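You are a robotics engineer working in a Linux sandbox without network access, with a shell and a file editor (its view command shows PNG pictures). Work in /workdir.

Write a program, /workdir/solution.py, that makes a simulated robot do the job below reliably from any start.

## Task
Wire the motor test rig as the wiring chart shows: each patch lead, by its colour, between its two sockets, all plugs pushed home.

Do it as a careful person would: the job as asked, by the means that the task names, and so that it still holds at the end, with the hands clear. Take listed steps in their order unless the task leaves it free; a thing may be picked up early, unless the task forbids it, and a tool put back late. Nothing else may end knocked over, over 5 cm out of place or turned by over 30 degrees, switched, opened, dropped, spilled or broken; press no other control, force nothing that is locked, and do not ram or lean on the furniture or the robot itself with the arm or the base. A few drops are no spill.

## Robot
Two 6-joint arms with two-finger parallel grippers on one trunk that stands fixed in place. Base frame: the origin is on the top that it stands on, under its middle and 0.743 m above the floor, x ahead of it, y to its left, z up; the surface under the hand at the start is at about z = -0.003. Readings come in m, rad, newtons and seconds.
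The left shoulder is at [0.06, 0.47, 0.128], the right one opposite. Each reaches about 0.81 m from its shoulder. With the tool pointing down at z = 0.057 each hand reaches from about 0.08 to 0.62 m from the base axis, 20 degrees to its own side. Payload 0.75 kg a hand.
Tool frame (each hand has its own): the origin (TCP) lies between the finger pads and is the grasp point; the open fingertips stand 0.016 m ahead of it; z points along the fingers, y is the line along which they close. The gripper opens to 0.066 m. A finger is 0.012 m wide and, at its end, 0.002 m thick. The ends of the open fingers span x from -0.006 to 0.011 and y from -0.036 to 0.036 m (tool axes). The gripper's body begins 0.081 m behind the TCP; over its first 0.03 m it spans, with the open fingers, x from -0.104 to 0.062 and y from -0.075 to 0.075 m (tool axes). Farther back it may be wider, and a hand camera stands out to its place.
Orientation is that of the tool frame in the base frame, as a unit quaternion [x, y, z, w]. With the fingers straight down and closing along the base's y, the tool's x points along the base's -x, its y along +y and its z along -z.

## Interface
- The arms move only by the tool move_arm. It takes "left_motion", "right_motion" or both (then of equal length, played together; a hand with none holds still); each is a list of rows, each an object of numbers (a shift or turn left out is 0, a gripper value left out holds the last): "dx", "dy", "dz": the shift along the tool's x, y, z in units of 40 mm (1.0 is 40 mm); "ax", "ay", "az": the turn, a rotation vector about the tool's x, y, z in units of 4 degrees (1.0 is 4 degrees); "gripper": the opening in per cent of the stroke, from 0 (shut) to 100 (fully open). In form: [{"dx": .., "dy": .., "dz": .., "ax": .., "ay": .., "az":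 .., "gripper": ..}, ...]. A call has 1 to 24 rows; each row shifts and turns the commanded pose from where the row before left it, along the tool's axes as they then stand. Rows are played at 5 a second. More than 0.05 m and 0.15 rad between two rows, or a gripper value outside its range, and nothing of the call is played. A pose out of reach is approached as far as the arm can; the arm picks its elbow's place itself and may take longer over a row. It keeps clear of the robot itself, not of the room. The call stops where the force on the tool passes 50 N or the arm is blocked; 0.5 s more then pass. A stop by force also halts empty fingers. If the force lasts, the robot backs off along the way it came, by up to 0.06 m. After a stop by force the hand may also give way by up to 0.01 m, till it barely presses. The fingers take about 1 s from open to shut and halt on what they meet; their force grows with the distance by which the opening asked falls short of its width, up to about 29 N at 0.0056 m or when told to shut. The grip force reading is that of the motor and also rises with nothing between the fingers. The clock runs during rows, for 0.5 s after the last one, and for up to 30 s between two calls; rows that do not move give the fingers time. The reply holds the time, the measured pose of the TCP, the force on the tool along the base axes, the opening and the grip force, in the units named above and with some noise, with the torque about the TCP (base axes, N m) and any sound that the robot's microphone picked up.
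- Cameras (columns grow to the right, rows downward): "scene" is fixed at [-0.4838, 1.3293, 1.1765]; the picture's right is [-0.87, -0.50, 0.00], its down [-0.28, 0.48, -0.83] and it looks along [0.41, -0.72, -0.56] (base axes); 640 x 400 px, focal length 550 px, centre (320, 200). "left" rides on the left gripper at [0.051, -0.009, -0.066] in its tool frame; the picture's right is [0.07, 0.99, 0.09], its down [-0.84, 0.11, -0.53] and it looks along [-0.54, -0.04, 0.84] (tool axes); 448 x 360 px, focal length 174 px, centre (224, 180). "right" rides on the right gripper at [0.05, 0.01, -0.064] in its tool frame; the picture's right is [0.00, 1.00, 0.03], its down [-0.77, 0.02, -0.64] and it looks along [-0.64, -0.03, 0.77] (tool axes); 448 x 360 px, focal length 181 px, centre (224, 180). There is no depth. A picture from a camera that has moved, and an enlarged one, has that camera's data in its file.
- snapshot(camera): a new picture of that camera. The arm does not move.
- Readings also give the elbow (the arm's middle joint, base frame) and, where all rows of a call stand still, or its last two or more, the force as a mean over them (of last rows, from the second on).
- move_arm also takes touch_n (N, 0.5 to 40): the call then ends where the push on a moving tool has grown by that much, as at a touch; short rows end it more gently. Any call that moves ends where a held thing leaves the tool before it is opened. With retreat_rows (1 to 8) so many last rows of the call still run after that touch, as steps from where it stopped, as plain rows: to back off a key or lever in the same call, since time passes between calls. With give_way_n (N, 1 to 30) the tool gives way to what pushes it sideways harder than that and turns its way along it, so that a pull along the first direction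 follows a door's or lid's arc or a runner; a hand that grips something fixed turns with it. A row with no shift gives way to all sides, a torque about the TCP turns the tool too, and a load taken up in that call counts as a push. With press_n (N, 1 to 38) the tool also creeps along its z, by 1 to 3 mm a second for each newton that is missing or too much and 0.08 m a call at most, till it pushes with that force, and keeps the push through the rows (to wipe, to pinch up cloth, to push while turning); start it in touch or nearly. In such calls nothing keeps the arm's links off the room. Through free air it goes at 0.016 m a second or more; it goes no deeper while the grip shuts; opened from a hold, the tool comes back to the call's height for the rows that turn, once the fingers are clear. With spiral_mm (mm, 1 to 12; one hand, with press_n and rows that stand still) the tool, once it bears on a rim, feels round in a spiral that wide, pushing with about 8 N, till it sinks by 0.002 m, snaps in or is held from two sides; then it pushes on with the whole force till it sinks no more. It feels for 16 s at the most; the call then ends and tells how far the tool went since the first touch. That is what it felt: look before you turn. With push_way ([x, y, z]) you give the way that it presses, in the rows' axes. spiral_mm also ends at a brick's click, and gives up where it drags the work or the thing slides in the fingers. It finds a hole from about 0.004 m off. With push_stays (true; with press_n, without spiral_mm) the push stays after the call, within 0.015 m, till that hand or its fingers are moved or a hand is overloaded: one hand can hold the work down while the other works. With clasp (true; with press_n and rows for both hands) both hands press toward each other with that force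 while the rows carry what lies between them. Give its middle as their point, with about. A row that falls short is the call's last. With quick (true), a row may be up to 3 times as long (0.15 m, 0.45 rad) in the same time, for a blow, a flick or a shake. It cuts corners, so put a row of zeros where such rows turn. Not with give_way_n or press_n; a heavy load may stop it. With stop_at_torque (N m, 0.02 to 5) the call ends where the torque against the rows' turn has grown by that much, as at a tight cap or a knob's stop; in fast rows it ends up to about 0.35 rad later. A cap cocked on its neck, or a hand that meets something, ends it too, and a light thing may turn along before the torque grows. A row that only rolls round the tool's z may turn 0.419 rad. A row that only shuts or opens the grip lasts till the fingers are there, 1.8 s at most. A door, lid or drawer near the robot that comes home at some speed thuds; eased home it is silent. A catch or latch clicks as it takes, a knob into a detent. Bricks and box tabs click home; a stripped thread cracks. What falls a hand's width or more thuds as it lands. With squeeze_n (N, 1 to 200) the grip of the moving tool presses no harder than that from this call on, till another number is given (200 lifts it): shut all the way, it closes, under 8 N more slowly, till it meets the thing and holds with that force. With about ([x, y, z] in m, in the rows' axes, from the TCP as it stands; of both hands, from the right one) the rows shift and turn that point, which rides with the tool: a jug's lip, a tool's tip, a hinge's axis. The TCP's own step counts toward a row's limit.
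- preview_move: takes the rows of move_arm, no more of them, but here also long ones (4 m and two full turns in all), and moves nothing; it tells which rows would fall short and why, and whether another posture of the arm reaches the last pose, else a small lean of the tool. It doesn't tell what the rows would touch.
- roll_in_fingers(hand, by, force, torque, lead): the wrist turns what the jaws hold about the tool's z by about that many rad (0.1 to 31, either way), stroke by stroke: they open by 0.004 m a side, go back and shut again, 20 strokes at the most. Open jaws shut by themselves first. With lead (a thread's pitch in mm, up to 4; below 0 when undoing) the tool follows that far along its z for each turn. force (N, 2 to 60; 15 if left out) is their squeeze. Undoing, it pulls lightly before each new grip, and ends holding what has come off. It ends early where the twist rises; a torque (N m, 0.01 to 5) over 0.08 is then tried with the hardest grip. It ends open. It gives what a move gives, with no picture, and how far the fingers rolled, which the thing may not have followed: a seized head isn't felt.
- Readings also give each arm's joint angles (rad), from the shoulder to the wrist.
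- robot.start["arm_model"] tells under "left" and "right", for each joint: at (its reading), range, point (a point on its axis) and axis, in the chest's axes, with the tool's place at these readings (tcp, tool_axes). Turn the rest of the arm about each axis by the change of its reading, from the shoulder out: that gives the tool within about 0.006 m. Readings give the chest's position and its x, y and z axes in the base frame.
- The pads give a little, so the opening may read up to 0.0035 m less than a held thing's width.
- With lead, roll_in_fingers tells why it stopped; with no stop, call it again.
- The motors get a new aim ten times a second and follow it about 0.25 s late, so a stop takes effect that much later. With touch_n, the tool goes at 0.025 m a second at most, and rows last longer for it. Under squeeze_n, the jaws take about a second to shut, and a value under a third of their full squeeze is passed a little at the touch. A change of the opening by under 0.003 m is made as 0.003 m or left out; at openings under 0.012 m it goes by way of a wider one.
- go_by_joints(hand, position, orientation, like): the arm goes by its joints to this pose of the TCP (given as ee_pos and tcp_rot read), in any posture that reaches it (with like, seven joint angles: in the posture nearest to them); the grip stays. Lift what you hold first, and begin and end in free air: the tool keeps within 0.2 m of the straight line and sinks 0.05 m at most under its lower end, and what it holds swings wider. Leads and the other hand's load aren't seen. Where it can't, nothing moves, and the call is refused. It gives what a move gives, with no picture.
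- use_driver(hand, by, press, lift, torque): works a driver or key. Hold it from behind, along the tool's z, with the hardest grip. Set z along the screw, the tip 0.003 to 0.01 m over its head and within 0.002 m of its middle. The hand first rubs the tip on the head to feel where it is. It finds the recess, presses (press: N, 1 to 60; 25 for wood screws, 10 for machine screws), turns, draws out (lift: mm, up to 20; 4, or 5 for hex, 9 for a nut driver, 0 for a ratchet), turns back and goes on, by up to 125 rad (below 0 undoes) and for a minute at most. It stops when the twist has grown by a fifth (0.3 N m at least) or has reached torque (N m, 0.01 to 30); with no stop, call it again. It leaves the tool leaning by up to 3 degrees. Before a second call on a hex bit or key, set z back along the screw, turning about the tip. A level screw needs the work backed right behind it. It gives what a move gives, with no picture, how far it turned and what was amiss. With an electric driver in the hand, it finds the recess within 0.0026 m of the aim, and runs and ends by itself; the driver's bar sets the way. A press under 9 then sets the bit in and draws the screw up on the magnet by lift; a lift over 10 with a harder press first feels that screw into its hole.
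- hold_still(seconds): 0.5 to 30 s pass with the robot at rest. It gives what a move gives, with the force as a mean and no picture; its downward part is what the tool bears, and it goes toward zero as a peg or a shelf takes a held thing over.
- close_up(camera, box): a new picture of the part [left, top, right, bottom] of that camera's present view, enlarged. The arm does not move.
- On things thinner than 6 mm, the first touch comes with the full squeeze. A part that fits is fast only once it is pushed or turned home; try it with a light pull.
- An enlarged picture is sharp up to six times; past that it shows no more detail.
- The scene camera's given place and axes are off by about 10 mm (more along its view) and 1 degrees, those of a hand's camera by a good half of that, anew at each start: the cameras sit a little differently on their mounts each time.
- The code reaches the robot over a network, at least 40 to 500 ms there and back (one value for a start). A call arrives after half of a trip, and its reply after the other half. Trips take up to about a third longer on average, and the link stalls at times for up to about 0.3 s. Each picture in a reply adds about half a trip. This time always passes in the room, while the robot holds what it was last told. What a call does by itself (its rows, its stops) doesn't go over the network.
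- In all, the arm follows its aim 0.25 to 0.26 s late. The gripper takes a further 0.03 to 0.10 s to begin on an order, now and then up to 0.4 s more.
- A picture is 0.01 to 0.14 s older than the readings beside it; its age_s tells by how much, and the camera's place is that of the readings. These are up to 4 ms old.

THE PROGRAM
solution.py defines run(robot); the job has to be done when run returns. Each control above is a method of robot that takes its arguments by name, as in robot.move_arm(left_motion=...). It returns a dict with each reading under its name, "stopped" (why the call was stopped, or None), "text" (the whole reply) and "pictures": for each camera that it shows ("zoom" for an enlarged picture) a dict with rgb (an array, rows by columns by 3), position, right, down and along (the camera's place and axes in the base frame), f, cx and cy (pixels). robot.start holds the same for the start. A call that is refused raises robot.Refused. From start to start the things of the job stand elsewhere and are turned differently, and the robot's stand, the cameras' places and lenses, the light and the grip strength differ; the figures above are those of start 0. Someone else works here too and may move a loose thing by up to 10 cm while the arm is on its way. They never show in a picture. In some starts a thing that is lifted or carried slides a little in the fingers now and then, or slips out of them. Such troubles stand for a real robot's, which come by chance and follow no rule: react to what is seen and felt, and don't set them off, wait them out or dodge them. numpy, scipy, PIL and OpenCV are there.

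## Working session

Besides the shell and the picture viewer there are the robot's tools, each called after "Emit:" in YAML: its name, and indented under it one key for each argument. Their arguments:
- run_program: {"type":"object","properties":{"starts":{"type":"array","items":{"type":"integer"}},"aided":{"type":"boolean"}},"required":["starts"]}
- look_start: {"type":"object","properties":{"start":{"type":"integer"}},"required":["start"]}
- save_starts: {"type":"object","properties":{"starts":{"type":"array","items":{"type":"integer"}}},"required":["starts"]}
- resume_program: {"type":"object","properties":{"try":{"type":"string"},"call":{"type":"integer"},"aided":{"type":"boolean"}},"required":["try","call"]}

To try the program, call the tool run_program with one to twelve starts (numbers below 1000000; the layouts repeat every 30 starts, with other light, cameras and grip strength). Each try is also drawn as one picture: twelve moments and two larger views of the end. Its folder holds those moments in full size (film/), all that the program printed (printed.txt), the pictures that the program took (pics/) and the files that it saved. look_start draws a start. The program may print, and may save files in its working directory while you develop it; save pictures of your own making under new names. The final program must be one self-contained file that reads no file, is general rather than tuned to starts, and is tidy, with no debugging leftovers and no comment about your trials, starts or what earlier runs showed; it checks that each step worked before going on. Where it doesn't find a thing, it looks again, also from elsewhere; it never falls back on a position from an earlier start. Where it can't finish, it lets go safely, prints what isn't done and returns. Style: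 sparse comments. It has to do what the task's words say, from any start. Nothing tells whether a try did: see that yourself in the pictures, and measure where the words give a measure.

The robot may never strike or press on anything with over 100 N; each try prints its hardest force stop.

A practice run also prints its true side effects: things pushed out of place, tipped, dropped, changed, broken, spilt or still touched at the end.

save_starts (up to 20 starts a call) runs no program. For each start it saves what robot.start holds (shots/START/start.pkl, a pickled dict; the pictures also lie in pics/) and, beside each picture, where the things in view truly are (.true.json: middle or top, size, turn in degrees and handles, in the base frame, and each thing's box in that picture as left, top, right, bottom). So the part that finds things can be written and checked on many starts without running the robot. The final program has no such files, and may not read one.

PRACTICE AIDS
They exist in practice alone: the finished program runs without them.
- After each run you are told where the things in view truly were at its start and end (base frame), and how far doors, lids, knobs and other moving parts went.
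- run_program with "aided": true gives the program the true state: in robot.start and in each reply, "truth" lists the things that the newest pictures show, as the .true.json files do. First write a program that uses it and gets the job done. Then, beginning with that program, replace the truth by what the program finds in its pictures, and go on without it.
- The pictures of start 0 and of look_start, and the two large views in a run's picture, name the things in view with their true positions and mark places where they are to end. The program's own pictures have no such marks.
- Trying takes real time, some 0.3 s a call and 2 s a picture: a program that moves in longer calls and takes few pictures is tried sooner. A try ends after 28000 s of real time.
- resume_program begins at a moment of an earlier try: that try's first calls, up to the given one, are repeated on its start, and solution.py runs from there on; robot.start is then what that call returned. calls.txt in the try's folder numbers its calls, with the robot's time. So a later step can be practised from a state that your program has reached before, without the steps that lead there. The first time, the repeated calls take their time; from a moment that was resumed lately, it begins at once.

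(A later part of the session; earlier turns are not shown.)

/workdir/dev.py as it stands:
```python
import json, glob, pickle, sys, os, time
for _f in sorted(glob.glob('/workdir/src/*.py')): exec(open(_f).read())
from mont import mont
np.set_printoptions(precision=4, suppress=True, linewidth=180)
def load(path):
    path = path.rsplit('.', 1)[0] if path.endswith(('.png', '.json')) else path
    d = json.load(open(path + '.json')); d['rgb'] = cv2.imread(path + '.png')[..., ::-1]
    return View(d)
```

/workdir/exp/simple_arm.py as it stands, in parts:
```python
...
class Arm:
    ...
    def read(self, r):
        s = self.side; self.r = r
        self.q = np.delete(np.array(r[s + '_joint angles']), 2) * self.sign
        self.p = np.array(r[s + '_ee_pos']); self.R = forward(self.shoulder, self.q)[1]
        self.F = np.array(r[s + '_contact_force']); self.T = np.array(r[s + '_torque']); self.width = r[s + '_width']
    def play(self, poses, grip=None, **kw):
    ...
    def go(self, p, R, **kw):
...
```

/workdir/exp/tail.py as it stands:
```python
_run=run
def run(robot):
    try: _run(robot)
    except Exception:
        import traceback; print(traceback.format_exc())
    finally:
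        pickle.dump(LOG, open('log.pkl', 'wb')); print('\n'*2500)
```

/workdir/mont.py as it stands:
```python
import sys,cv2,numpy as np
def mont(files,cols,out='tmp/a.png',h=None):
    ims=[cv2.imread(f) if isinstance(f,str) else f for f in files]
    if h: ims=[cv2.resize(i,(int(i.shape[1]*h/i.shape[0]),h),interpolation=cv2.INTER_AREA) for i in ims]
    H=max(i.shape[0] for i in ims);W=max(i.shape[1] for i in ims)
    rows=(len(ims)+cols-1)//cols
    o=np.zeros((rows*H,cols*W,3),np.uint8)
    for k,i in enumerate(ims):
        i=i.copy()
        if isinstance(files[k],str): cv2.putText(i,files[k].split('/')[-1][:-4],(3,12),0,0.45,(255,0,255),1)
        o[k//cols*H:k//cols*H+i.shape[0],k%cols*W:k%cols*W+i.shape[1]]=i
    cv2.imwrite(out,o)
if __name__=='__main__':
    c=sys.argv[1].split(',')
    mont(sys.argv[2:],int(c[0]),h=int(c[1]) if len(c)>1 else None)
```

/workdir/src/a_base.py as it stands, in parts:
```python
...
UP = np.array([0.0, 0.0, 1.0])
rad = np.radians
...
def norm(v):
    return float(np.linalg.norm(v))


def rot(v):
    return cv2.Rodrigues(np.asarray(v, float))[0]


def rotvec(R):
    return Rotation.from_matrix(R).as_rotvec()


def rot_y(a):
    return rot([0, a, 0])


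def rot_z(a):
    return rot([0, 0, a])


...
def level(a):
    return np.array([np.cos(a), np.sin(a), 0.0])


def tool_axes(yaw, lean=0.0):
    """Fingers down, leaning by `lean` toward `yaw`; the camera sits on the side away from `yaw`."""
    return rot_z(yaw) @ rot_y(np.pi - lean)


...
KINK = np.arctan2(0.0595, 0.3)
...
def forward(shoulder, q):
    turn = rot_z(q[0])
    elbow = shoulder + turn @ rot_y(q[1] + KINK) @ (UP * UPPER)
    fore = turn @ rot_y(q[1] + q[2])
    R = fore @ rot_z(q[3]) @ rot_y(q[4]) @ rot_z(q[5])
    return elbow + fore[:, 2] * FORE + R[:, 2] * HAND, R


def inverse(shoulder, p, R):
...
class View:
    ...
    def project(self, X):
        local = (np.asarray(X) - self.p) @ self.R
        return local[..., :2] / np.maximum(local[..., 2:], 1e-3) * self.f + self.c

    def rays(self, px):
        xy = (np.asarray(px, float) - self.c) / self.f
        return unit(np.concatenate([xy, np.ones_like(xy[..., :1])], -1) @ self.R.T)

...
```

Emit:
run_program:
  starts: [1,14,11]
  aided: true

```text
start 1: the program ran to its end; ended at 150 s after 76 calls; force stops 0; side effects: none; picture: runs/008_start1/film.png
truly, at the start (base frame, m): red patch lead middle [0.366, -0.419, -0.003]; red banana plug middle [0.309, -0.342, 0.0], turned 19.0 degrees; red banana plug middle [0.363, -0.314, 0.0], turned -3.0 degrees; yellow patch lead middle [0.17, 0.058, -0.003]; yellow banana plug middle [0.114, -0.034, 0.0], turned -22.0 degrees; yellow banana plug middle [0.16, -0.036, 0.0], turned -26.0 degrees; green patch lead middle [0.507, -0.351, -0.003]; green banana plug middle [0.43, -0.295, 0.0], turned 44.0 degrees; green banana plug middle [0.443, -0.27, 0.0], turned 44.0 degrees; white patch lead middle [0.431, 0.27, -0.003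]; white banana plug middle [0.41, 0.165, 0.0], turned -10.0 degrees; white banana plug middle [0.489, 0.186, 0.0], turned 25.0 degrees; blue patch lead middle [0.28, 0.23, -0.003]; blue banana plug middle [0.289, 0.11, 0.0], turned 7.0 degrees; blue banana plug middle [0.367, 0.191, 0.0], turned 34.0 degrees; black patch lead middle [0.214, -0.331, -0.003]
truly, at the end (base frame, m): red patch lead middle [0.366, -0.419, -0.003]; red banana plug middle [0.309, -0.342, 0.0], turned 19.0 degrees; red banana plug middle [0.363, -0.314, 0.0], turned -3.0 degrees; yellow patch lead middle [0.17, 0.058, -0.003]; yellow banana plug middle [0.114, -0.034, 0.0], turned -22.0 degrees; yellow banana plug middle [0.16, -0.036, 0.0], turned -26.0 degrees; green patch lead middle [0.507, -0.351, -0.003]; green banana plug middle [0.43, -0.295, 0.0], turned 44.0 degrees; green banana plug middle [0.443, -0.27, 0.0], turned 44.0 degrees; white patch lead middle [0.431, 0.27, -0.003]; white banana plug middle [0.41, 0.165, 0.0], turned -10.0 degrees; white banana plug middle [0.489, 0.186, 0.0], turned 25.0 degrees; blue patch lead middle [0.28, 0.23, -0.003]; blue banana plug middle [0.289, 0.11, 0.0], turned 7.0 degrees; blue banana plug middle [0.367, 0.191, 0.0], turned 34.0 degrees; black patch lead middle [0.214, -0.331, -0.003]

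start 14: the program ran to its end; ended at 162 s after 76 calls; force stops 0; side effects: none; picture: runs/008_start14/film.png
truly, at the start (base frame, m): red patch lead middle [0.391, -0.362, 0.0]; red banana plug middle [0.321, -0.332, 0.001], turned 15.0 degrees; red banana plug middle [0.388, -0.237, 0.001], turned 3.0 degrees; yellow patch lead middle [0.263, 0.241, -0.002]; yellow banana plug middle [0.262, 0.127, 0.001], turned -7.0 degrees; yellow banana plug middle [0.321, 0.181, 0.001], turned 15.0 degrees; green patch lead middle [0.417, -0.374, 0.0]; green banana plug middle [0.419, -0.277, 0.001], turned -6.0 degrees; green banana plug middle [0.458, -0.292, 0.001], turned -38.0 degrees; white patch lead middle [0.486, 0.27, -0.002]; white banana plug middle [0.438, 0.168, 0.001], turned -18.0 degrees; white banana plug middle [0.514, 0.189, 0.001], turned -16.0 degrees; blue patch lead middle [0.395, 0.261, -0.002]; blue banana plug middle [0.377, 0.18, 0.001], turned -3.0 degrees; blue banana plug middle [0.396, 0.155, 0.001], turned -5.0 degrees; black patch lead middle [0.278, -0.312, -0.002]
truly, at the end (base frame, m): red patch lead middle [0.391, -0.362, 0.0]; red banana plug middle [0.321, -0.332, 0.001], turned 15.0 degrees; red banana plug middle [0.388, -0.237, 0.001], turned 3.0 degrees; yellow patch lead middle [0.263, 0.241, -0.002]; yellow banana plug middle [0.262, 0.127, 0.001], turned -7.0 degrees; yellow banana plug middle [0.321, 0.181, 0.001], turned 15.0 degrees; green patch lead middle [0.417, -0.374, 0.0]; green banana plug middle [0.419, -0.277, 0.001], turned -6.0 degrees; green banana plug middle [0.458, -0.292, 0.001], turned -38.0 degrees; white patch lead middle [0.486, 0.27, -0.002]; white banana plug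 middle [0.438, 0.168, 0.001], turned -18.0 degrees; white banana plug middle [0.514, 0.189, 0.001], turned -16.0 degrees; blue patch lead middle [0.395, 0.261, -0.002]; blue banana plug middle [0.377, 0.18, 0.001], turned -3.0 degrees; blue banana plug middle [0.396, 0.155, 0.001], turned -5.0 degrees; black patch lead middle [0.278, -0.312, -0.002]

start 11: the program ran to its end; ended at 159 s after 76 calls; force stops 0; side effects: none; picture: runs/008_start11/film.png
truly, at the start (base frame, m): red patch lead middle [0.469, -0.402, -0.001]; red banana plug middle [0.416, -0.371, 0.001], turned 25.0 degrees; red banana plug middle [0.373, -0.335, 0.002], turned 54.0 degrees; yellow patch lead middle [0.189, 0.143, -0.003]; yellow banana plug middle [0.136, 0.06, 0.0], turned -22.0 degrees; yellow banana plug middle [0.173, 0.047, 0.0], turned -20.0 degrees; green patch lead middle [0.533, -0.371, -0.003]; green banana plug middle [0.467, -0.315, 0.0], turned 30.0 degrees; green banana plug middle [0.472, -0.286, 0.0], turned 43.0 degrees; white patch lead middle [0.438, 0.248, -0.003]; white banana plug middle [0.452, 0.188, 0.0], turned 25.0 degrees; white banana plug middle [0.405, 0.155, 0.0], turned -5.0 degrees; blue patch lead middle [0.289, 0.183, -0.003]; blue banana plug middle [0.308, 0.101, 0.0], turned 50.0 degrees; blue banana plug middle [0.357, 0.099, 0.0], turned 30.0 degrees; black patch lead middle [0.18, -0.291, -0.003]
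truly, at the end (base frame, m): red patch lead middle [0.469, -0.402, -0.001]; red banana plug middle [0.416, -0.371, 0.001], turned 25.0 degrees; red banana plug middle [0.373, -0.335, 0.002], turned 54.0 degrees; yellow patch lead middle [0.189, 0.143, -0.003]; yellow banana plug middle [0.136, 0.06, 0.0], turned -22.0 degrees; yellow banana plug middle [0.173, 0.047, 0.0], turned -20.0 degrees; green patch lead middle [0.533, -0.371, -0.003]; green banana plug middle [0.467, -0.315, 0.0], turned 30.0 degrees; green banana plug middle [0.472, -0.286, 0.0], turned 43.0 degrees; white patch lead middle [0.438, 0.248, -0.003]; white banana plug middle [0.452, 0.188, 0.0], turned 25.0 degrees; white banana plug middle [0.405, 0.155, 0.0], turned -5.0 degrees; blue patch lead middle [0.289, 0.183, -0.003]; blue banana plug middle [0.308, 0.101, 0.0], turned 50.0 degrees; blue banana plug middle [0.357, 0.099, 0.0], turned 30.0 degrees; black patch lead middle [0.18, -0.291, -0.003]
```

```bash
cd /workdir; ls -la runs/0{08,09,10}*/*.pkl; grep . runs/0{08,09,10}*/printed.txt
```

```text
-rw-r--r-- 1 agent agent   244162 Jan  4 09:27 runs/008_start1/log.pkl
-rw-r--r-- 1 agent agent 15596917 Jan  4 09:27 runs/008_start1/recs.pkl
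-rw-r--r-- 1 agent agent   244320 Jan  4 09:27 runs/008_start11/log.pkl
-rw-r--r-- 1 agent agent 15596917 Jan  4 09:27 runs/008_start11/recs.pkl
-rw-r--r-- 1 agent agent   247086 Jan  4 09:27 runs/008_start14/log.pkl
-rw-r--r-- 1 agent agent 15596868 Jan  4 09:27 runs/008_start14/recs.pkl
runs/008_start14/printed.txt:   stopped: stopped in row 8 (right hand): the arm was blocked (upper arm on something outside); the commanded pose is now the measured onels: cannot access 'runs/009*/*.pkl': No such file or directory
ls: cannot access 'runs/010*/*.pkl': No such file or directory
grep: runs/009*/printed.txt: No such file or directory
grep: runs/010*/printed.txt: No such file or directory
```

```bash
cd /workdir && cat > src/b_panel.py <<'EOF'


# Panel frame: x toward its back, y to its left, z up. Sockets: back row, then front row, from the left.
SOCKETS = np.array([[x - 0.025, y + dy, 0.0] for x in (0.0475, -0.0475)
                    for y in (0.09, 0.0, -0.09) for dy in (0.022, -0.022)])


def grey(rgb):
    return cv2.cvtColor(rgb, cv2.COLOR_RGB2GRAY).astype(np.float32)


def peaks(score, least, apart):
    top = (score == ndimage.maximum_filter(score, apart)) & (score > least)
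    top[[0, -1]] = top[:, [0, -1]] = False
    return np.array([sharpen(score, y, x) for y, x in np.argwhere(top)]).reshape(-1, 2)


def sharpen(score, y, x):
    def vertex(a, b, c):
        return 0.5 * (a - c) / min(a - 2 * b + c, -1e-9)
    return np.array([y + vertex(*score[y - 1:y + 2, x]), x + vertex(*score[y, x - 1:x + 2])])


class Sheet:
    """A raster on a plane; rows run along its x, columns along its y."""

    def __init__(self, origin, axes, half, step):
        self.origin, self.axes, self.step = np.asarray(origin, float), np.asarray(axes, float), step
        self.mid = np.round(np.array(half) / step)
        self.points = self.world(np.moveaxis(np.indices((2 * self.mid + 1).astype(int)), 0, -1))

    def world(self, cell):
        return self.origin + (np.asarray(cell) - self.mid) * self.step @ self.axes[:, :2].T

    def cell(self, X):
        return (np.asarray(X) - self.origin) @ np.linalg.pinv(self.axes[:, :2]).T / self.step + self.mid

    def image(self, view):
        px = view.project(self.points).astype(np.float32)
        return cv2.remap(view.rgb, px, None, cv2.INTER_LINEAR, borderMode=cv2.BORDER_REPLICATE), ((px > 0) & (px < view.size - 1)).all(-1)


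def socket_grids(dots, low, high):
    """All ways to pick two rows of six from `dots` whose length is between low and high."""
    share = (SOCKETS[0, 1] - SOCKETS[:6, 1]) / (2 * SOCKETS[0, 1])
    rows = []
    for a in dots:
        for b in dots:
            length = norm(b - a)
            if not low < length < high or a[1] - b[1] < 0.75 * length:
                continue
            way = (b - a) / length
            along, across = (dots - a) @ way / length, (dots - a) @ [-way[1], way[0]] / length
            miss = np.hypot((along - share[:, None]) / 0.06, across / 0.012)
            if miss.min(1).max() < 1:
                rows.append(dots[miss.argmin(1)])
    grids = []
    for back in rows:
        for front in rows:
            if 0.28 < (back - front)[:, 0].mean() / norm(back[0] - back[5]) < 0.55:
                grid = np.vstack([back, front])
                H = cv2.findHomography(grid, SOCKETS[:, :2])[0]
                A = np.linalg.lstsq(np.c_[SOCKETS[:, :2], np.ones(12)], grid, rcond=None)[0][:2]
                if H is not None and np.linalg.cond(A) < 1.3:
                    grids.append((np.abs(cv2.perspectiveTransform(grid[None], H)[0] - SOCKETS[:, :2]).max(), grid))
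    return [grid for miss, grid in sorted(grids, key=lambda g: g[0]) if miss < 0.002]


def find_sockets(view, centre):
    sheet = Sheet(centre, np.eye(3), (0.24, 0.32), 0.001)
    shade = grey(sheet.image(view)[0])
    r = np.hypot(*np.mgrid[-10:11, -10:11])
    disc = np.clip(r - 6.2, 0, 1).astype(np.float32)
    score = cv2.matchTemplate(shade, disc, cv2.TM_CCOEFF_NORMED)
    score[cv2.matchTemplate(shade, disc - disc.mean(), cv2.TM_CCORR) < 30 * disc.size * disc.var()] = 0
    grids = socket_grids(peaks(score, 0.68, 9) + 10, 170, 290)
    return view.project(sheet.world(grids[0])) if grids else None


def solve_pose(view, model, px, R, p):
    """Pose of `model` that projects it onto px, starting from R, p."""
    def miss(x):
        return (view.project(model @ (rot(x[:3]) @ R).T + p + x[3:]) - px).ravel()
    fit = least_squares(miss, np.zeros(6), loss="soft_l1", f_scale=0.5, x_scale=[1, 1, 1, 0.1, 0.1, 0.1])
    return rot(fit.x[:3]) @ R, p + fit.x[3:], np.hypot(*fit.fun.reshape(-1, 2).T)
EOF
cat > tmp/c.py <<'EOF'
from dev import *
np.set_printoptions(precision=1)
res=[]
for s in (1,14,11):
    recs=pickle.load(open(f'runs/008_start{s}/recs.pkl','rb'));out=[]
    for k,r in enumerate(recs):
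        v=View(r['pic']); px=find_sockets(v,[.33,-.06,.035])
        if px is None: continue
        R,p,e=solve_pose(v,SOCKETS,px,np.eye(3),np.array([.35,-.06,.035]))
        d=v.rays(px); hit=v.p+d*(((p-v.p)@R[:,2])/(d@R[:,2]))[:,None]; res.append((hit-p)@R-SOCKETS)
        if s==1: print(s,r['side'],np.degrees(r['q']),p*1e3,np.degrees(rotvec(R)),'%.2f'%e.mean())
        r=dict(r);r['px']=px;r['pic']=dict(r['pic'],rgb=np.zeros((360,448,3),np.uint8));out.append(r)
    print(s,len(out)); pickle.dump(out,open(f'tmp/cal{s}.pkl','wb'))
np.set_printoptions(precision=2)
print(np.mean(res,0).T[:2]*1e3)
L=pickle.load(open('runs/008_start14/log.pkl','rb'))
for s,rows,kw,r in L:
    if r['stopped']: print(r['text'])
EOF
./py tmp/c.py
```

```text
1 0
14 4
11 4
[[-0.01  0.01  0.01  0.03 -0.02  0.09  0.02  0.06 -0.13  0.02 -0.   -0.05]
 [ 0.    0.02  0.03  0.03 -0.01 -0.03 -0.05 -0.03 -0.    0.03  0.02  0.02]]
time_s: 119.7
left_ee_pos: [0.2679, 0.2975, 0.2701]
left_tcp_rot: [0.344, 0.934, -0.034, 0.085]
left_contact_force: [-2.8, 1.4, -3.1]
left_torque: [-0.01, -0.09, -0.02]
left_width: 0.0659
left_grip_force: 0.0
left_joint angles: [0.686, -0.407, 0.0, 1.845, 0.009, 1.52, -0.019]
left_elbow: [0.011, 0.5098, 0.427]
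right_ee_pos: [0.2687, -0.2272, 0.1812]
right_tcp_rot: [0.428, 0.826, 0.364, -0.045]
right_contact_force: [-0.1, -1.9, -4.7]
right_torque: [-0.12, 0.06, 0.16]
right_width: 0.0659
right_grip_force: 0.0
right_joint angles: [0.62, -0.483, 0.0, 2.374, 0.639, 0.698, 1.196]
right_elbow: [-0.011, -0.5199, 0.4211]
right joints allow a turn about the tool's z of: [1.745, -4.189]
the right upper arm leant on something, up to 40 N
chest position: [-0.0001, 0.0, 0.1279]
chest axes: [[1.0, -0.0001, 0.0], [0.0001, 1.0, -0.0001], [0.0, 0.0001, 1.0]]
hardest press of base, trunk or arm so far: 39 N
stops so far: 1
stopped in row 8 (right hand): the arm was blocked (upper arm on something outside); the commanded pose is now the measured one
```

```bash
cd /workdir && cat > tmp/c2.py <<'EOF'
from dev import *
recs=pickle.load(open(f'runs/008_start1/recs.pkl','rb'));ims=[]
for k in (0,3,17):
    v=View(recs[k]['pic']);sheet = Sheet([.33,-.06,.035], np.eye(3), (0.2, 0.25), 0.001)
    im=sheet.image(v)[0];shade=grey(im)
    r = np.hypot(*np.mgrid[-10:11, -10:11])
    disc = np.clip(r - 6.2, 0, 1).astype(np.float32)
    score = cv2.matchTemplate(shade, disc, cv2.TM_CCOEFF_NORMED)
    for y,x in peaks(score,.5,9): cv2.putText(im,'%d'%(score[round(y),round(x)]*100),(int(x)+14,int(y)+10),0,.3,(255,0,0))
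    ims.append(im[...,::-1])
mont(ims+[sorted(glob.glob('runs/008_start14/film/*'))[8]],2)
EOF
./py tmp/c2.py
```

```text
(no output)
```

View /workdir/tmp/a.png

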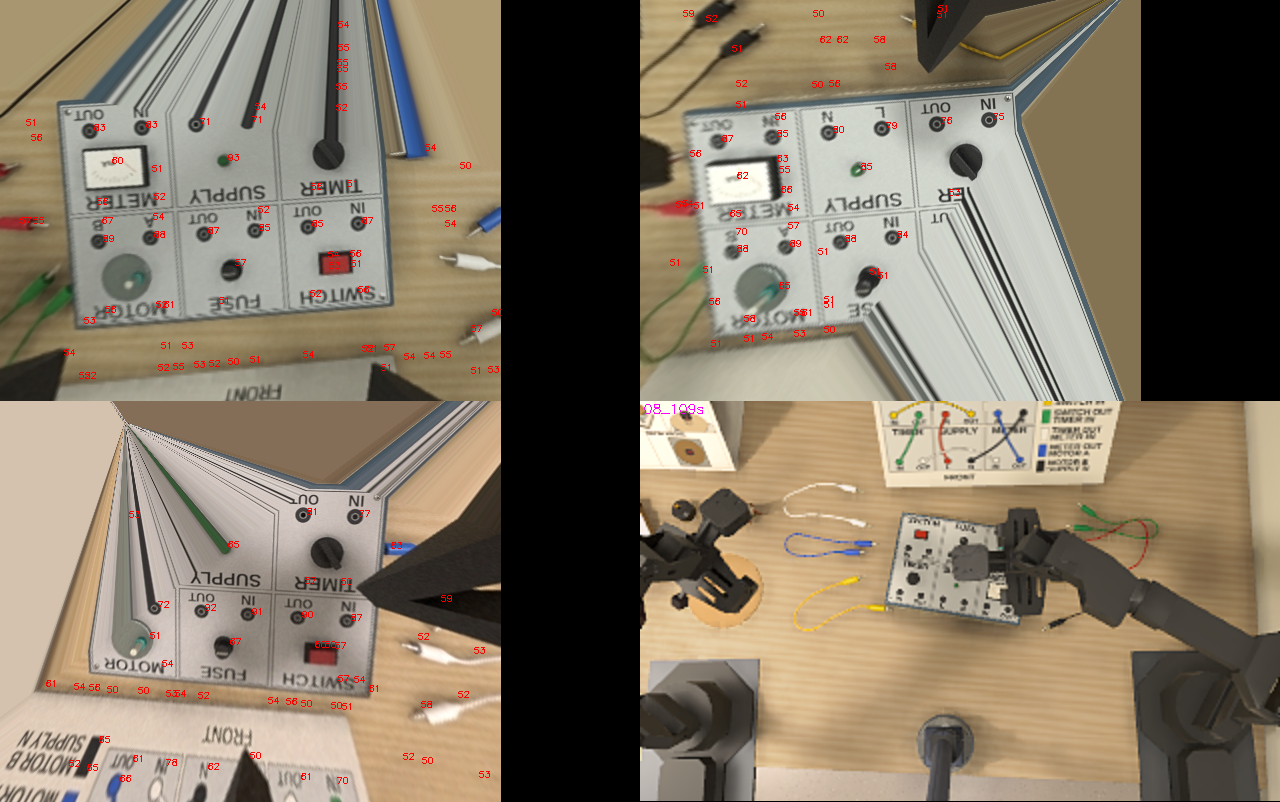

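```bash
cd /workdir && cat >> src/b_panel.py <<'EOF'


def print_spots():
    spots = [(x + dx, y + dy, 0) for x in (0.0475, -0.0475) for y in (0.09, 0, -0.09)
             for dx, dy in [(0.038, k) for k in (-0.024, -0.012, 0, 0.012, 0.024)]
             + [(k, j) for k in (-0.025, -0.039) for j in (-0.022, 0.022)]]
    corners = [(x, y, 0) for x in (0.088, 0, -0.088) for y in (0.045, -0.045)] + [(0, 0.128, 0), (0, -0.128, 0)]
    return np.array(spots + corners)


class Panel:
    """The rig's top as it was first seen, to be recognised in later pictures."""

    def __init__(self, views, R, p):
        self.sheet = Sheet(np.zeros(3), np.eye(3), (0.115, 0.155), 0.0005)
        seen = Sheet(p, R, (0.115, 0.155), 0.0005)
        self.rgb = seen.image(views[0])[0]
        for view in views[1:]:
            rgb, inside = seen.image(view)
            gain = self.rgb[inside].mean(0) / rgb[inside].mean(0)
            self.rgb[inside] = np.clip(rgb[inside] * gain, 0, 255)
        self.spots = print_spots()

    def matches(self, view, R, p, step, half, reach):
        sheet = Sheet(p, R, (0.115 + reach, 0.155 + reach), step)
        rgb, inside = sheet.image(view)
        shade = cv2.GaussianBlur(grey(rgb), (0, 0), 0.8)
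        model = Sheet(np.zeros(3), np.eye(3), (0.115 + reach, 0.155 + reach), step)
        blur = np.hypot(0.8 * step, 0.4 * norm(view.p - p) / view.f) / self.sheet.step
        known = cv2.remap(cv2.GaussianBlur(grey(self.rgb), (0, 0), blur),
                          self.sheet.cell(model.points)[..., ::-1].astype(np.float32), None, cv2.INTER_LINEAR)
        h, w = int(half / step), int(reach / step)
        found = []
        for spot in self.spots:
            y, x = np.round(model.cell(spot)).astype(int)
            score = cv2.matchTemplate(shade[y - h - w:y + h + w + 1, x - h - w:x + h + w + 1],
                                      known[y - h:y + h + 1, x - h:x + h + 1], cv2.TM_CCOEFF_NORMED)
            j, i = np.unravel_index(score.argmax(), score.shape)
            y1, x1 = y + j - w, x + i - w
            if score[j, i] > (0.6 if reach > 0.005 else 0.8) and 0 < j < 2 * w and 0 < i < 2 * w \
                    and inside[y1 - h:y1 + h, x1 - h:x1 + h].mean() > 0.9:
                found.append(np.r_[model.world([y, x]), sheet.world(sharpen(score, j, i) + [y - w, x - w])])
        found = np.reshape(found, (-1, 6))
        return found[:, :3], found[:, 3:]

    def locate(self, view, R, p, reach=0.04):
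        """Panel points and the pixels that show them, and the pose that they give; None if it isn't seen."""
        model, seen = self.matches(view, R, p, 0.001, 0.012, reach)
        if len(model) < 4:
            return None
        flat = ((seen - p) @ R)[:, :2]
        agree = cv2.estimateAffinePartial2D(model[:, :2] * 1000, flat * 1000, ransacReprojThreshold=4)[1].ravel() > 0
        if agree.sum() < 4:
            return None
        R, p, _ = solve_pose(view, model[agree], view.project(seen[agree]), R, p, stiff=10)
        for reach in (0.005, 0.002):
            model, seen = self.matches(view, R, p, 0.0005, 0.007, reach)
            if len(model) < 6:
                return None
            px = view.project(seen)
            R, p, miss = solve_pose(view, model, px, R, p, stiff=2)
        good = miss < max(0.7, view.f / 400)
        return (model[good], px[good], R, p) if good.sum() >= 6 else None
EOF
python3 - <<'EOF'
s=open('/workdir/src/b_panel.py').read()
s=s.replace("def solve_pose(view, model, px, R, p):","def solve_pose(view, model, px, R, p, stiff=0.0):")
s=s.replace("return (view.project(model @ (rot(x[:3]) @ R).T + p + x[3:]) - px).ravel()","return np.r_[(view.project(model @ (rot(x[:3]) @ R).T + p + x[3:]) - px).ravel(), stiff * x[:3]]")
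s=s.replace("fit.fun.reshape(-1, 2)","fit.fun[:-3].reshape(-1, 2)")
open('/workdir/src/b_panel.py','w').write(s)
EOF
cat > tmp/c.py <<'EOF'
from dev import *
np.set_printoptions(precision=1)
P='runs/005_start11/pics/'
vs=[load(P+n+'_zoom') for n in ('001','003','004','005','006')]
px=find_sockets(vs[0],[.38,-.09,.035]);R,p,e=solve_pose(vs[0],SOCKETS,px,np.eye(3),np.array([.35,-.06,.035]));print(e,p*1e3)
pan=Panel(vs,R,p)
for s,c in ((1,[.33,-.08,.035]),(14,[.35,-.03,.035]),(11,[.385,-.088,.035])):
    recs=pickle.load(open(f'runs/008_start{s}/recs.pkl','rb'));out=[];t=time.time()
    for k,r in enumerate(recs):
        v=View(r['pic']); f=pan.locate(v,np.eye(3),np.array(c),0.06)
        if f is None: continue
        model,px,R,p=f
        if s==1: print(s,r['side'],np.degrees(r['q']).round(),p*1e3,np.degrees(rotvec(R)),len(px))
        r=dict(r);r['px']=px;r['model']=model;r['pic']=dict(r['pic'],rgb=np.zeros((360,448,3),np.uint8));out.append(r)
    print(s,len(out),time.time()-t); pickle.dump(out,open(f'tmp/cal{s}.pkl','wb'))
EOF
./py tmp/c.py
```

```text
[0.1 0.2 0.  0.2 0.2 0.  0.1 0.3 0.2 0.1 0.  0.1] [393.4 -89.   36.6]
1 left [-60.  35.  31.  -2. 100. -50.] [327.3 -68.1  74.1] [-1.1  1.1  3.6] 52
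1 left [-78.  19.  72.  21.  70.  14.] [325.8 -69.2  68.6] [-1.2  1.4  3.8] 49
1 left [-68.  -6. 115.  13.  27.   1.] [331.3 -55.1  64.3] [-1.4  1.5  4.8] 37
1 left [-89.  16. 100.  55.  52.  23.] [321.1 -66.7  59.5] [-0.9  1.8  4.3] 41
1 left [ -58.   16.   88.   -8.   54. -133.] [326.5 -71.1  67.5] [-1.3  1.7  4.6] 31
1 left [-51.   8.  91. -27.  55.  78.] [344.1 -64.6  72. ] [-1.8  1.1  4.8] 46
1 left [-44.  -5. 120. -48.  35. -75.] [330.7 -56.5  68.2] [-1.2  1.3  5. ] 47
1 left [-59.  -8. 112. -14.  36.  75.] [337.2 -60.1  72.3] [-1.8  1.3  4.8] 38
1 left [-47.  18.  84. -28.  58. -51.] [334.5 -61.6  67.9] [-1.2  1.2  4.8] 48
1 left [-60. -17. 122.  -5.  29. -71.] [322.3 -53.2  63.6] [-1.1  1.5  4.8] 44
1 left [-44.   6.  86. -28.  66.  23.] [341.3 -58.8  72.8] [-1.6  1.   4.7] 48
1 left [-55.  36.  56. -13.  73. -32.] [336.1 -66.3  65.2] [-1.2  1.2  4.4] 45
1 left [-59.  11.  92. -11.  52. 144.] [333.4 -74.3  72.2] [-1.8  1.7  4.5] 36
1 left [-36.  -9. 119. -49.  47. -67.] [332.  -54.9  71.2] [-1.3  1.2  4.9] 49
1 left [-73.  28.  59.  11.  78.  76.] [329.9 -79.3  69.5] [-1.5  1.5  3.9] 43
1 left [-81.  17.  83.  28.  62.  74.] [322.9 -75.4  65.7] [-1.3  1.9  4.1] 42
1 right [50.  6. 76.  6. 84. 47.] [314.2 -75.9  70.4] [ 3.6  4.4 -0.7] 48
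1 right [ 71.  24.  73. -24.  80.  32.] [312.7 -84.2  47. ] [ 3.3  4.4 -1.7] 37
1 right [ 87. -21. 134. -54.  42.  -8.] [ 319.8 -113.    37.8] [ 2.   6.3 -2.2] 31
1 right [ 58.   0.  92.   1.  68. -35.] [313.  -85.5  59.6] [ 3.4  5.9 -1.1] 39
1 right [40.  4. 99. 23. 61. 68.] [330.4 -78.8  69.5] [ 3.5  4.4 -2.4] 45
1 right [ 40.  11.  99.  27.  62. 104.] [338.2 -79.2  67.5] [ 2.7  4.4 -2.7] 36
1 right [ 35. -34. 139.  37.  39.  65.] [328.2 -90.7  71. ] [ 4.7  5.  -1.7] 52
1 right [ 62.  -5. 102.  -7.  57.  17.] [311.9 -87.2  55.5] [ 3.7  5.5 -1.6] 45
1 right [ 25. -16. 118.  41.  60.   3.] [332.6 -84.   79.8] [ 5.1  4.3 -1.4] 39
1 right [ 51.  -8. 123.   8.  27.  72.] [328.8 -89.1  57.1] [ 3.7  4.9 -3.1] 40
1 right [ 76.   1. 107. -32.  53.   5.] [313.7 -97.6  43.1] [ 3.   5.7 -2.3] 31
1 right [ 35.  -8. 104.  31.  67. -88.] [327.4 -84.   73.4] [ 4.3  5.6 -0.6] 37
1 right [ 27. -18. 118.  40.  60. -31.] [329.4 -84.9  78.3] [ 5.3  4.7 -1. ] 45
1 right [ 65. -24. 140. -41.  22. 137.] [ 326.9 -101.5   49.1] [ 3.3  5.2 -3.3] 42
1 right [ 54. -28. 138.  20.  24. -87.] [325.4 -99.7  52.2] [ 3.6  6.8 -1.3] 29
1 right [61. 17. 68. -6. 87. 28.] [311.3 -78.2  60.1] [ 3.3  4.5 -0.8] 45
1 32 5.2971885204315186
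14 32 4.403486251831055
11 32 4.172197580337524
```

```bash
cd /workdir && cat > tmp/fit.py <<'EOF'
from dev import *
np.set_printoptions(precision=1)
SH={'left':np.array([.06,.47,.128]),'right':np.array([.06,-.47,.128])}
def load_t(sh,q):
    p,R=forward(sh,q); a1=q[1]+KINK;a2=q[1]+q[2]
    hand=R[:,2]@level(q[0]); fore=rot_z(q[0])@rot_y(a2)
    tw=np.cross(R[:,2],-UP)
    t4=tw@(fore@rot_z(q[3]))[:,1]; t3=tw@fore[:,2]
    t2=np.sin(a2)*4+hand*.7; t1=t2+np.sin(a1)*7
    return np.array([0,t1/10,t2/5,t3,t4,0])
names=['off']*6+['flex']*6+['cam']*6+['lash']*6+['base']*6+['sin']*6+['cos']*6
def cam(r,x):
    sh=SH[r['side']];v=r['v']
    q=r['q']+x[:6]+x[6:12]*r['tq']+x[18:24]*r['sg']+x[30:36]*np.sin(r['q'])+x[36:42]*np.cos(r['q'])
    p,R=forward(sh,q); B=rot(x[24:27]); p=sh+B@(p-sh)+x[27:30]; R=B@R
    return p+R@(r['cpos']+x[15:18]), R@rot(x[12:15])@r['cR0'],p,R
for s,zt in ((1,-.0065),(14,-.005),(11,-.006)):
  recs=pickle.load(open(f'tmp/cal{s}.pkl','rb'))
  for r in recs:
    sh=SH[r['side']];v=r['v']=View(r['pic']);p,R=forward(sh,r['q']);r['cpos']=R.T@(v.p-p);r['cR0']=R.T@v.R;r['tq']=load_t(sh,r['q'])
    r['sg']=np.tanh((inverse(sh,r['cp'],r['cR'])-r['q'])/.004)
    r['R1'],r['p1'],_=solve_pose(v,r['model'],r['px'],np.eye(3),np.array([.35,-.06,.035]))
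  for use in (['off','cam'],['off','cam','flex'],['off','cam','flex','lash'],['off','cam','flex','base'],['off','cam','flex','lash','sin','cos']):
    sig=np.r_[[.05]*6,[.03]*6,[.01]*3,[.005]*3,[.01]*6,[.05]*3,[.01]*3,[.05]*12]
    act=np.array([n in use for n in names]);n=act.sum()
    def unp(z):
        o={}
        for i,h in enumerate(SH): x=np.zeros(len(act));x[act]=z[5+i*n:5+i*n+n]*sig[act];o[h]=x
        return o
    def f(z):
        X=unp(z);o=[]
        for r in recs:
            cp,cR,_,_=cam(r,X[r['side']]);v=r['v']
            o.append(np.r_[(cp+cR@v.R.T@(r['p1']-v.p)*z[4]-z[:3])/.001,rotvec(cR@v.R.T@r['R1']@rot_z(-z[3]))/.003])
        return np.r_[np.ravel(o),z[5:]]
    fit=least_squares(f,np.r_[.35,-.06,.035,0,1,np.zeros(2*n)],x_scale='jac',max_nfev=15)
    e=fit.fun[:len(recs)*6].reshape(-1,6)
    print(s,use,'rig',fit.x[:5]*1e3,'rms mm',e[:,:3].std(0),'mrad',e[:,3:].std(0)*3)
    if use[-1] in('lash',) or (s==1 and use[-1]=='base'):
        for h,x in unp(fit.x).items(): print('    ',h,*[f'{u} {(x[[k==u for k in names]]*1e3).round().astype(int)}' for u in use])
EOF
./py tmp/fit.py
```

```text
1 ['off', 'cam'] rig [ 339.9  -80.2   41.5   61.8 1088.3] rms mm [0.3 0.5 0.7] mrad [1.1 1.  1.1]
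1 ['off', 'cam', 'flex'] rig [ 340.4  -80.3   41.    61.5 1085.6] rms mm [0.3 0.5 0.5] mrad [1.5 0.9 1. ]
1 ['off', 'cam', 'flex', 'lash'] rig [ 340.4  -80.4   41.    61.5 1087.1] rms mm [0.3 0.4 0.4] mrad [1.4 0.8 1. ]
     left off [-5 14 -9 31  9  6] cam [ 6  2  2 -1 -6  9] flex [ 0 -3 -5  1  2  0] lash [-1 -2  0 -1  0 -1]
     right off [ 27  10  13 -85 -16 -57] cam [ 7 10 -2 -2  1  3] flex [  0  -4 -22   1   3   0] lash [-1  0  0  0  0 -1]
1 ['off', 'cam', 'flex', 'base'] rig [ 337.4  -80.5   44.    59.5 1080.6] rms mm [0.2 0.2 0.2] mrad [0.6 0.5 0.9]
     left off [-4 -3 -6 30 12  5] cam [ 6  2  1 -1 -6  8] flex [ 0 -1 -1 -5 -3  0] base [10  2 -4  0 -2  0]
     right off [ 14  -4  10 -83 -13 -54] cam [ 6 10 -2 -2  0  2] flex [  0   2 -10  -1   0   0] base [-6 -2 14  0  2  0]
1 ['off', 'cam', 'flex', 'lash', 'sin', 'cos'] rig [ 341.1  -80.3   40.8   61.9 1098.4] rms mm [0.2 0.2 0.3] mrad [0.7 0.6 0.8]
14 ['off', 'cam'] rig [ 329.3  -34.7   36.8 -183.2  938.8] rms mm [0.2 0.2 0.2] mrad [0.4 0.6 0.3]
14 ['off', 'cam', 'flex'] rig [ 329.3  -34.6   36.7 -183.   938.5] rms mm [0.2 0.2 0.2] mrad [0.4 0.6 0.3]
14 ['off', 'cam', 'flex', 'lash'] rig [ 329.3  -34.7   36.7 -183.1  938.2] rms mm [0.2 0.1 0.1] mrad [0.4 0.5 0.3]
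     left off [ -2   1   1  -3  15 -15] cam [ 7 -9 -2  1  7  4] flex [ 0 -1  0  0  0  0] lash [0 0 0 0 0 0]
     right off [ -1   0  12  -9  14 -20] cam [-18  -2  -1  -3   2   2] flex [ 0 -1 -2  0 -1  0] lash [0 0 0 0 0 0]
14 ['off', 'cam', 'flex', 'base'] rig [ 329.4  -34.4   37.2 -184.3  938.2] rms mm [0.1 0.1 0.1] mrad [0.4 0.4 0.2]
14 ['off', 'cam', 'flex', 'lash', 'sin', 'cos'] rig [ 329.4  -34.7   36.7 -183.2  939.1] rms mm [0.1 0.1 0.1] mrad [0.4 0.5 0.3]
11 ['off', 'cam'] rig [ 383.4 -101.1   37.9   52.5  984.6] rms mm [0.3 0.3 0.3] mrad [0.7 1.7 0.9]
11 ['off', 'cam', 'flex'] rig [ 383.6 -101.5   38.3   51.9  984.1] rms mm [0.3 0.3 0.3] mrad [0.9 1.  0.6]
11 ['off', 'cam', 'flex', 'lash'] rig [ 383.4 -101.3   38.3   52.5  984.2] rms mm [0.3 0.2 0.3] mrad [0.8 0.9 0.6]
     left off [  9   6   5 -31 -15  -8] cam [ 5 -6  0  4 -2 -5] flex [ 0 -3 -3 -6 -5  0] lash [ 0 -1 -1  1  0  0]
     right off [-8  0  5 -6 13 42] cam [ -3   0   1 -12   3   3] flex [ 0  0 -4  0  1  0] lash [0 0 0 0 0 0]
11 ['off', 'cam', 'flex', 'base'] rig [ 381.9 -101.4   38.    56.2  985.3] rms mm [0.1 0.1 0.1] mrad [0.3 0.4 0.3]
11 ['off', 'cam', 'flex', 'lash', 'sin', 'cos'] rig [ 383.3 -101.1   38.4   52.9  985.6] rms mm [0.3 0.3 0.2] mrad [0.7 0.8 0.5]
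```

```bash
cd /workdir && cat > exp/e5.py <<'EOF'
def run(robot):
    A = Arm(robot, 'right')
    A.go([0.33, -0.1, 0.13], tool_axes(rad(55), rad(25)))
    q0 = inverse(A.shoulder, A.cp, A.cR)
    np.set_printoptions(precision=1)
    def cmd(ds, tag=''):
        A.play([forward(A.shoulder, q0 + d * 1e-3*np.array([1,1,-1,1,-1,1])) for d in ds])
        q = inverse(A.shoulder, A.p, A.R)
        print(tag, '%5.1f'%ds[-1], (q - q0) * 1e3*np.array([1,1,-1,1,-1,1]), (A.p - A.cp) * 1e3, A.F)
    for d in list(range(0, 31, 3)) + list(range(27, -16, -3)): cmd([d])
    cmd([-15]*5,'wait')
    for k in range(2):
        cmd(list(np.linspace(-15, 30, 10)), 'ramp'); cmd([30]*3,'wait'); cmd(list(np.linspace(30, -15, 20)), 'ramp')
    for d in (60, 0, -60, 0): cmd([d,d], 'jump')
    for d in (40, -40):
        for a in (20, 12):
            cmd([d]); cmd([a * (1 - k / 16) * (-1) ** k for k in range(17)], 'dither%d'%a)
        cmd([d]); cmd([14 * (1 - k//2 / 11) * (-1) ** (k//2) for k in range(24)], 'slowdither')
EOF
cat src/a_base.py exp/simple_arm.py exp/e5.py exp/tail.py > solution.py
```

```text
(no output)
```

Emit:
run_program:
  starts: [1,11]
  aided: true

```text
start 1: the program ran to its end; ended at 42 s after 35 calls; force stops 0; side effects: none; picture: runs/009_start1/film.png
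truly, at the start (base frame, m): red patch lead middle [0.366, -0.419, -0.003]; red banana plug middle [0.309, -0.342, 0.0], turned 19.0 degrees; red banana plug middle [0.363, -0.314, 0.0], turned -3.0 degrees; yellow patch lead middle [0.17, 0.058, -0.003]; yellow banana plug middle [0.114, -0.034, 0.0], turned -22.0 degrees; yellow banana plug middle [0.16, -0.036, 0.0], turned -26.0 degrees; green patch lead middle [0.507, -0.351, -0.003]; green banana plug middle [0.43, -0.295, 0.0], turned 44.0 degrees; green banana plug middle [0.443, -0.27, 0.0], turned 44.0 degrees; white patch lead middle [0.431, 0.27, -0.003]; white banana plug middle [0.41, 0.165, 0.0], turned -10.0 degrees; white banana plug middle [0.489, 0.186, 0.0], turned 25.0 degrees; blue patch lead middle [0.28, 0.23, -0.003]; blue banana plug middle [0.289, 0.11, 0.0], turned 7.0 degrees; blue banana plug middle [0.367, 0.191, 0.0], turned 34.0 degrees; black patch lead middle [0.214, -0.331, -0.003]
truly, at the end (base frame, m): red patch lead middle [0.366, -0.419, -0.003]; red banana plug middle [0.309, -0.342, 0.0], turned 19.0 degrees; red banana plug middle [0.363, -0.314, 0.0], turned -3.0 degrees; yellow patch lead middle [0.17, 0.058, -0.003]; yellow banana plug middle [0.114, -0.034, 0.0], turned -22.0 degrees; yellow banana plug middle [0.16, -0.036, 0.0], turned -26.0 degrees; white patch lead middle [0.431, 0.27, -0.003]; white banana plug middle [0.41, 0.165, 0.0], turned -10.0 degrees; white banana plug middle [0.489, 0.186, 0.0], turned 25.0 degrees; blue patch lead middle [0.28, 0.23, -0.003]; blue banana plug middle [0.289, 0.11, 0.0], turned 7.0 degrees; blue banana plug middle [0.367, 0.191, 0.0], turned 34.0 degrees; black patch lead middle [0.214, -0.331, -0.003]; black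 banana plug middle [0.138, -0.265, 0.0], turned 37.0 degrees; black banana plug middle [0.172, -0.24, 0.0], turned 37.0 degrees; motor test rig middle [0.336, -0.08, 0.026], turned -87.0 degrees

start 11: the program ran to its end; ended at 46 s after 35 calls; force stops 0; side effects: none; picture: runs/009_start11/film.png
truly, at the start (base frame, m): red patch lead middle [0.469, -0.402, -0.001]; red banana plug middle [0.416, -0.371, 0.001], turned 25.0 degrees; red banana plug middle [0.373, -0.335, 0.002], turned 54.0 degrees; yellow patch lead middle [0.189, 0.143, -0.003]; yellow banana plug middle [0.136, 0.06, 0.0], turned -22.0 degrees; yellow banana plug middle [0.173, 0.047, 0.0], turned -20.0 degrees; green patch lead middle [0.533, -0.371, -0.003]; green banana plug middle [0.467, -0.315, 0.0], turned 30.0 degrees; green banana plug middle [0.472, -0.286, 0.0], turned 43.0 degrees; white patch lead middle [0.438, 0.248, -0.003]; white banana plug middle [0.452, 0.188, 0.0], turned 25.0 degrees; white banana plug middle [0.405, 0.155, 0.0], turned -5.0 degrees; blue patch lead middle [0.289, 0.183, -0.003]; blue banana plug middle [0.308, 0.101, 0.0], turned 50.0 degrees; blue banana plug middle [0.357, 0.099, 0.0], turned 30.0 degrees; black patch lead middle [0.18, -0.291, -0.003]
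truly, at the end (base frame, m): red patch lead middle [0.469, -0.402, -0.001]; red banana plug middle [0.416, -0.371, 0.001], turned 25.0 degrees; yellow patch lead middle [0.189, 0.143, -0.003]; yellow banana plug middle [0.136, 0.06, 0.0], turned -22.0 degrees; yellow banana plug middle [0.173, 0.047, 0.0], turned -20.0 degrees; green patch lead middle [0.533, -0.371, -0.003]; green banana plug middle [0.467, -0.315, 0.0], turned 30.0 degrees; green banana plug middle [0.472, -0.286, 0.0], turned 43.0 degrees; white patch lead middle [0.438, 0.248, -0.003]; white banana plug middle [0.452, 0.188, 0.0], turned 25.0 degrees; white banana plug middle [0.405, 0.155, 0.0], turned -5.0 degrees; blue patch lead middle [0.289, 0.183, -0.003]; blue banana plug middle [0.308, 0.101, 0.0], turned 50.0 degrees; blue banana plug middle [0.357, 0.099, 0.0], turned 30.0 degrees; black patch lead middle [0.18, -0.291, -0.003]; black banana plug middle [0.104, -0.226, 0.0], turned 25.0 degrees
```

```bash
cd /workdir && grep . runs/009_start1/printed.txt;  grep . runs/009_start11/printed.txt | tail -28
```

```text
   0.0 [-7.4 -6.4  2.  -2.3 -1.1  1.7] [ 3.2 -1.9  3.6] [1.4 1.4 4.1]
   3.0 [-2.1 -0.5  3.6 -2.5 -1.7  2. ] [ 2.1 -2.4  1.4] [-1.3 -2.3  2.8]
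   6.0 [ 1.   3.6  1.1 -2.6  2.   6.2] [ 1.5 -3.8 -1.1] [-2.5 -6.9 -0.7]
   9.0 [1.7 6.4 3.3 9.2 3.4 7.4] [ 1.1 -4.1 -1.3] [-2.8 -5.3  0. ]
  12.0 [ 7.3  9.9  8.1  5.6  3.2 13. ] [ 0.9 -4.  -1.2] [-5.  -8.4 -2. ]
  15.0 [10.6 10.9  9.5  6.   2.8 17.1] [ 0.4 -4.9 -1.2] [-4.5 -7.4 -1.4]
  18.0 [11.8 14.1 13.1 13.5  4.4 18. ] [ 0.6 -5.1 -1.2] [-4.4 -7.3 -0.6]
  21.0 [17.3 22.4 23.8 13.2  4.1 23.7] [ 0.9 -3.4 -1.1] [-3.9 -8.2 -1.7]
  24.0 [19.8 21.5 22.6 15.8 21.4 24.4] [ 2.  -2.5  0.4] [ 0.1 -1.9  1.2]
  27.0 [24.2 25.7 22.8 16.3 22.3 30.5] [ 1.1 -3.2 -1.4] [-5.1 -8.3 -2.3]
  30.0 [25.6 26.4 23.7 23.7 24.1 31.6] [ 0.7 -4.  -1.2] [-3.3 -5.8 -0.8]
  27.0 [25.3 26.1 23.  25.9 26.5 31.3] [ 0.1 -1.5 -1.1] [-2.6 -3.3  0.3]
  24.0 [25.2 25.9 22.6 20.9 21.7 24.1] [-0.6 -0.6 -1.6] [-2.6 -3.  -1.7]
  21.0 [24.9 26.1 23.7 17.1 15.7 23.7] [-1.2  0.6 -1.8] [-0.8  0.   0.7]
  18.0 [25.5 26.2 23.5 12.5 16.1 27.2] [-1.5  2.6 -2. ] [2.5 7.  0.8]
  15.0 [19.1 26.1 20.7 13.4  7.8 18.3] [-1.2  1.3 -3.7] [ 2.1  5.5 -1.6]
  12.0 [15.1 27.4 21.9 15.3  3.9 13.4] [-0.7  2.2 -4.2] [5.1 8.2 0.5]
   9.0 [12.9 26.1 18.5 12.8  3.  12.5] [-1.   2.7 -4.9] [ 5.4  8.9 -1.1]
   6.0 [ 6.9 22.9 13.2 12.9  2.1  3.4] [-0.3  1.9 -5.5] [ 5.5  8.9 -0.1]
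   3.0 [ 6.6 18.9  9.8  6.   1.6  3.1] [-0.7  2.6 -5. ] [ 5.8  8.6 -1.2]
   0.0 [ 1.3 16.8  7.1  7.4 -0.9 -5.1] [-0.2  2.5 -5.2] [ 5.   8.6 -1.6]
  -3.0 [-0.4 13.6  1.9  4.1 -1.8 -5. ] [-0.8  2.6 -5.7] [ 4.9  7.2 -1.9]
  -6.0 [-2.6  9.1  1.5 -2.2 -7.9 -8.6] [-0.6  2.7 -4.3] [5.9 8.3 0. ]
  -9.0 [ -4.7   8.3   1.   -4.2 -15.3 -10.7] [-1.1  3.  -4.8] [5.9 9.8 0.3]
 -12.0 [-11.5   4.7  -3.4  -5.3 -17.5 -17.5] [-0.   1.9 -4.9] [ 3.8  5.8 -0.3]
 -15.0 [-11.1  -0.3 -10.7 -17.5 -15.1 -13. ] [-0.4  1.8 -5.1] [ 5.4  7.6 -1.1]
wait -15.0 [-11.1  -0.3 -10.7 -17.5 -15.1 -13. ] [-0.4  1.8 -5.1] [ 6.1  8.6 -0.5]
ramp  30.0 [24.8 23.3 21.3 24.1 24.4 28.6] [ 0.6 -4.7 -0.6] [-4.3 -8.5 -0.3]
wait  30.0 [25.1 23.4 21.4 23.9 24.3 31.1] [ 0.5 -4.6 -0.6] [-3.7 -7.4 -0.7]
ramp -15.0 [-11.6   2.5  -5.6 -10.4 -18.4 -14.9] [-0.5  3.  -4.8] [ 6.1  7.7 -1.1]
ramp  30.0 [24.1 27.6 26.3 23.3 20.7 27.4] [ 1.4 -4.3 -1.1] [-2.2 -6.6  0.1]
wait  30.0 [24.2 27.2 25.6 23.3 23.1 27.5] [ 1.5 -4.1 -1. ] [-4.4 -5.2  0.1]
ramp -15.0 [-12.8   3.4  -7.3 -10.2 -16.8 -15.3] [-0.2  2.5 -5.7] [ 3.8  7.2 -0.9]
Traceback (most recent call last):
  File "solution.py", line 183, in run
    try: _run(robot)
         ~~~~^^^^^^^
  File "solution.py", line 176, in run
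    for d in (60, 0, -60, 0): cmd([d,d], 'jump')
                              ~~~^^^^^^^^^^^^^^^
  File "solution.py", line 169, in cmd
    A.play([forward(A.shoulder, q0 + d * 1e-3*np.array([1,1,-1,1,-1,1])) for d in ds])
    ~~~~~~^^^^^^^^^^^^^^^^^^^^^^^^^^^^^^^^^^^^^^^^^^^^^^^^^^^^^^^^^^^^^^^^^^^^^^^^^^^^
  File "solution.py", line 127, in play
    r = self.robot.move_arm(**{self.side + '_motion': rows[i:i + 24]}, **kw)
Refused: row 1 steps farther than a row can; nothing moved
  -9.0 [ -3.7   9.    1.8 -11.7 -17.4  -5.4] [-0.7  2.5 -5. ] [ 5.2  8.3 -0.7]
 -12.0 [ -8.    4.9  -3.4 -18.1 -17.3  -6.5] [ 0.2  1.8 -5. ] [ 5.5  8.3 -0.8]
 -15.0 [-12.    0.6 -10.1 -18.1 -16.9 -11.5] [-0.1  1.4 -5.4] [ 5.5  8.5 -0.6]
wait -15.0 [-12.2   0.3 -10.4 -18.1 -16.8 -11.7] [-0.1  1.3 -5.4] [ 5.8  8.8 -0.5]
ramp  30.0 [28.5 23.4 17.3 11.8 27.5 40.5] [ 0.2 -5.2 -1.9] [-3.7 -7.  -1.4]
wait  30.0 [29.1 23.8 18.2 11.3 27.  41.4] [ 0.1 -4.9 -1.8] [-4.6 -6.9 -0.7]
ramp -15.0 [ -9.6   2.5  -7.3 -23.2 -18.8 -10.6] [-0.1  2.  -5.4] [6.  8.1 0. ]
ramp  30.0 [29.1 31.2 24.8 15.3 23.8 39.4] [ 0.4 -3.5 -3.1] [-4.2 -6.6 -0.3]
wait  30.0 [29.1 30.9 24.4 20.3 25.9 35.4] [ 0.  -2.9 -2.9] [-4.5 -6.5 -0.1]
ramp -15.0 [-13.4   2.7  -7.7 -14.4 -14.2 -15.3] [ 0.7  2.3 -5.3] [ 5.2  8.6 -1.3]
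Traceback (most recent call last):
  File "solution.py", line 183, in run
    try: _run(robot)
         ~~~~^^^^^^^
  File "solution.py", line 176, in run
    for d in (60, 0, -60, 0): cmd([d,d], 'jump')
                              ~~~^^^^^^^^^^^^^^^
  File "solution.py", line 169, in cmd
    A.play([forward(A.shoulder, q0 + d * 1e-3*np.array([1,1,-1,1,-1,1])) for d in ds])
    ~~~~~~^^^^^^^^^^^^^^^^^^^^^^^^^^^^^^^^^^^^^^^^^^^^^^^^^^^^^^^^^^^^^^^^^^^^^^^^^^^^
  File "solution.py", line 127, in play
    r = self.robot.move_arm(**{self.side + '_motion': rows[i:i + 24]}, **kw)
Refused: row 1 steps farther than a row can; nothing moved
```

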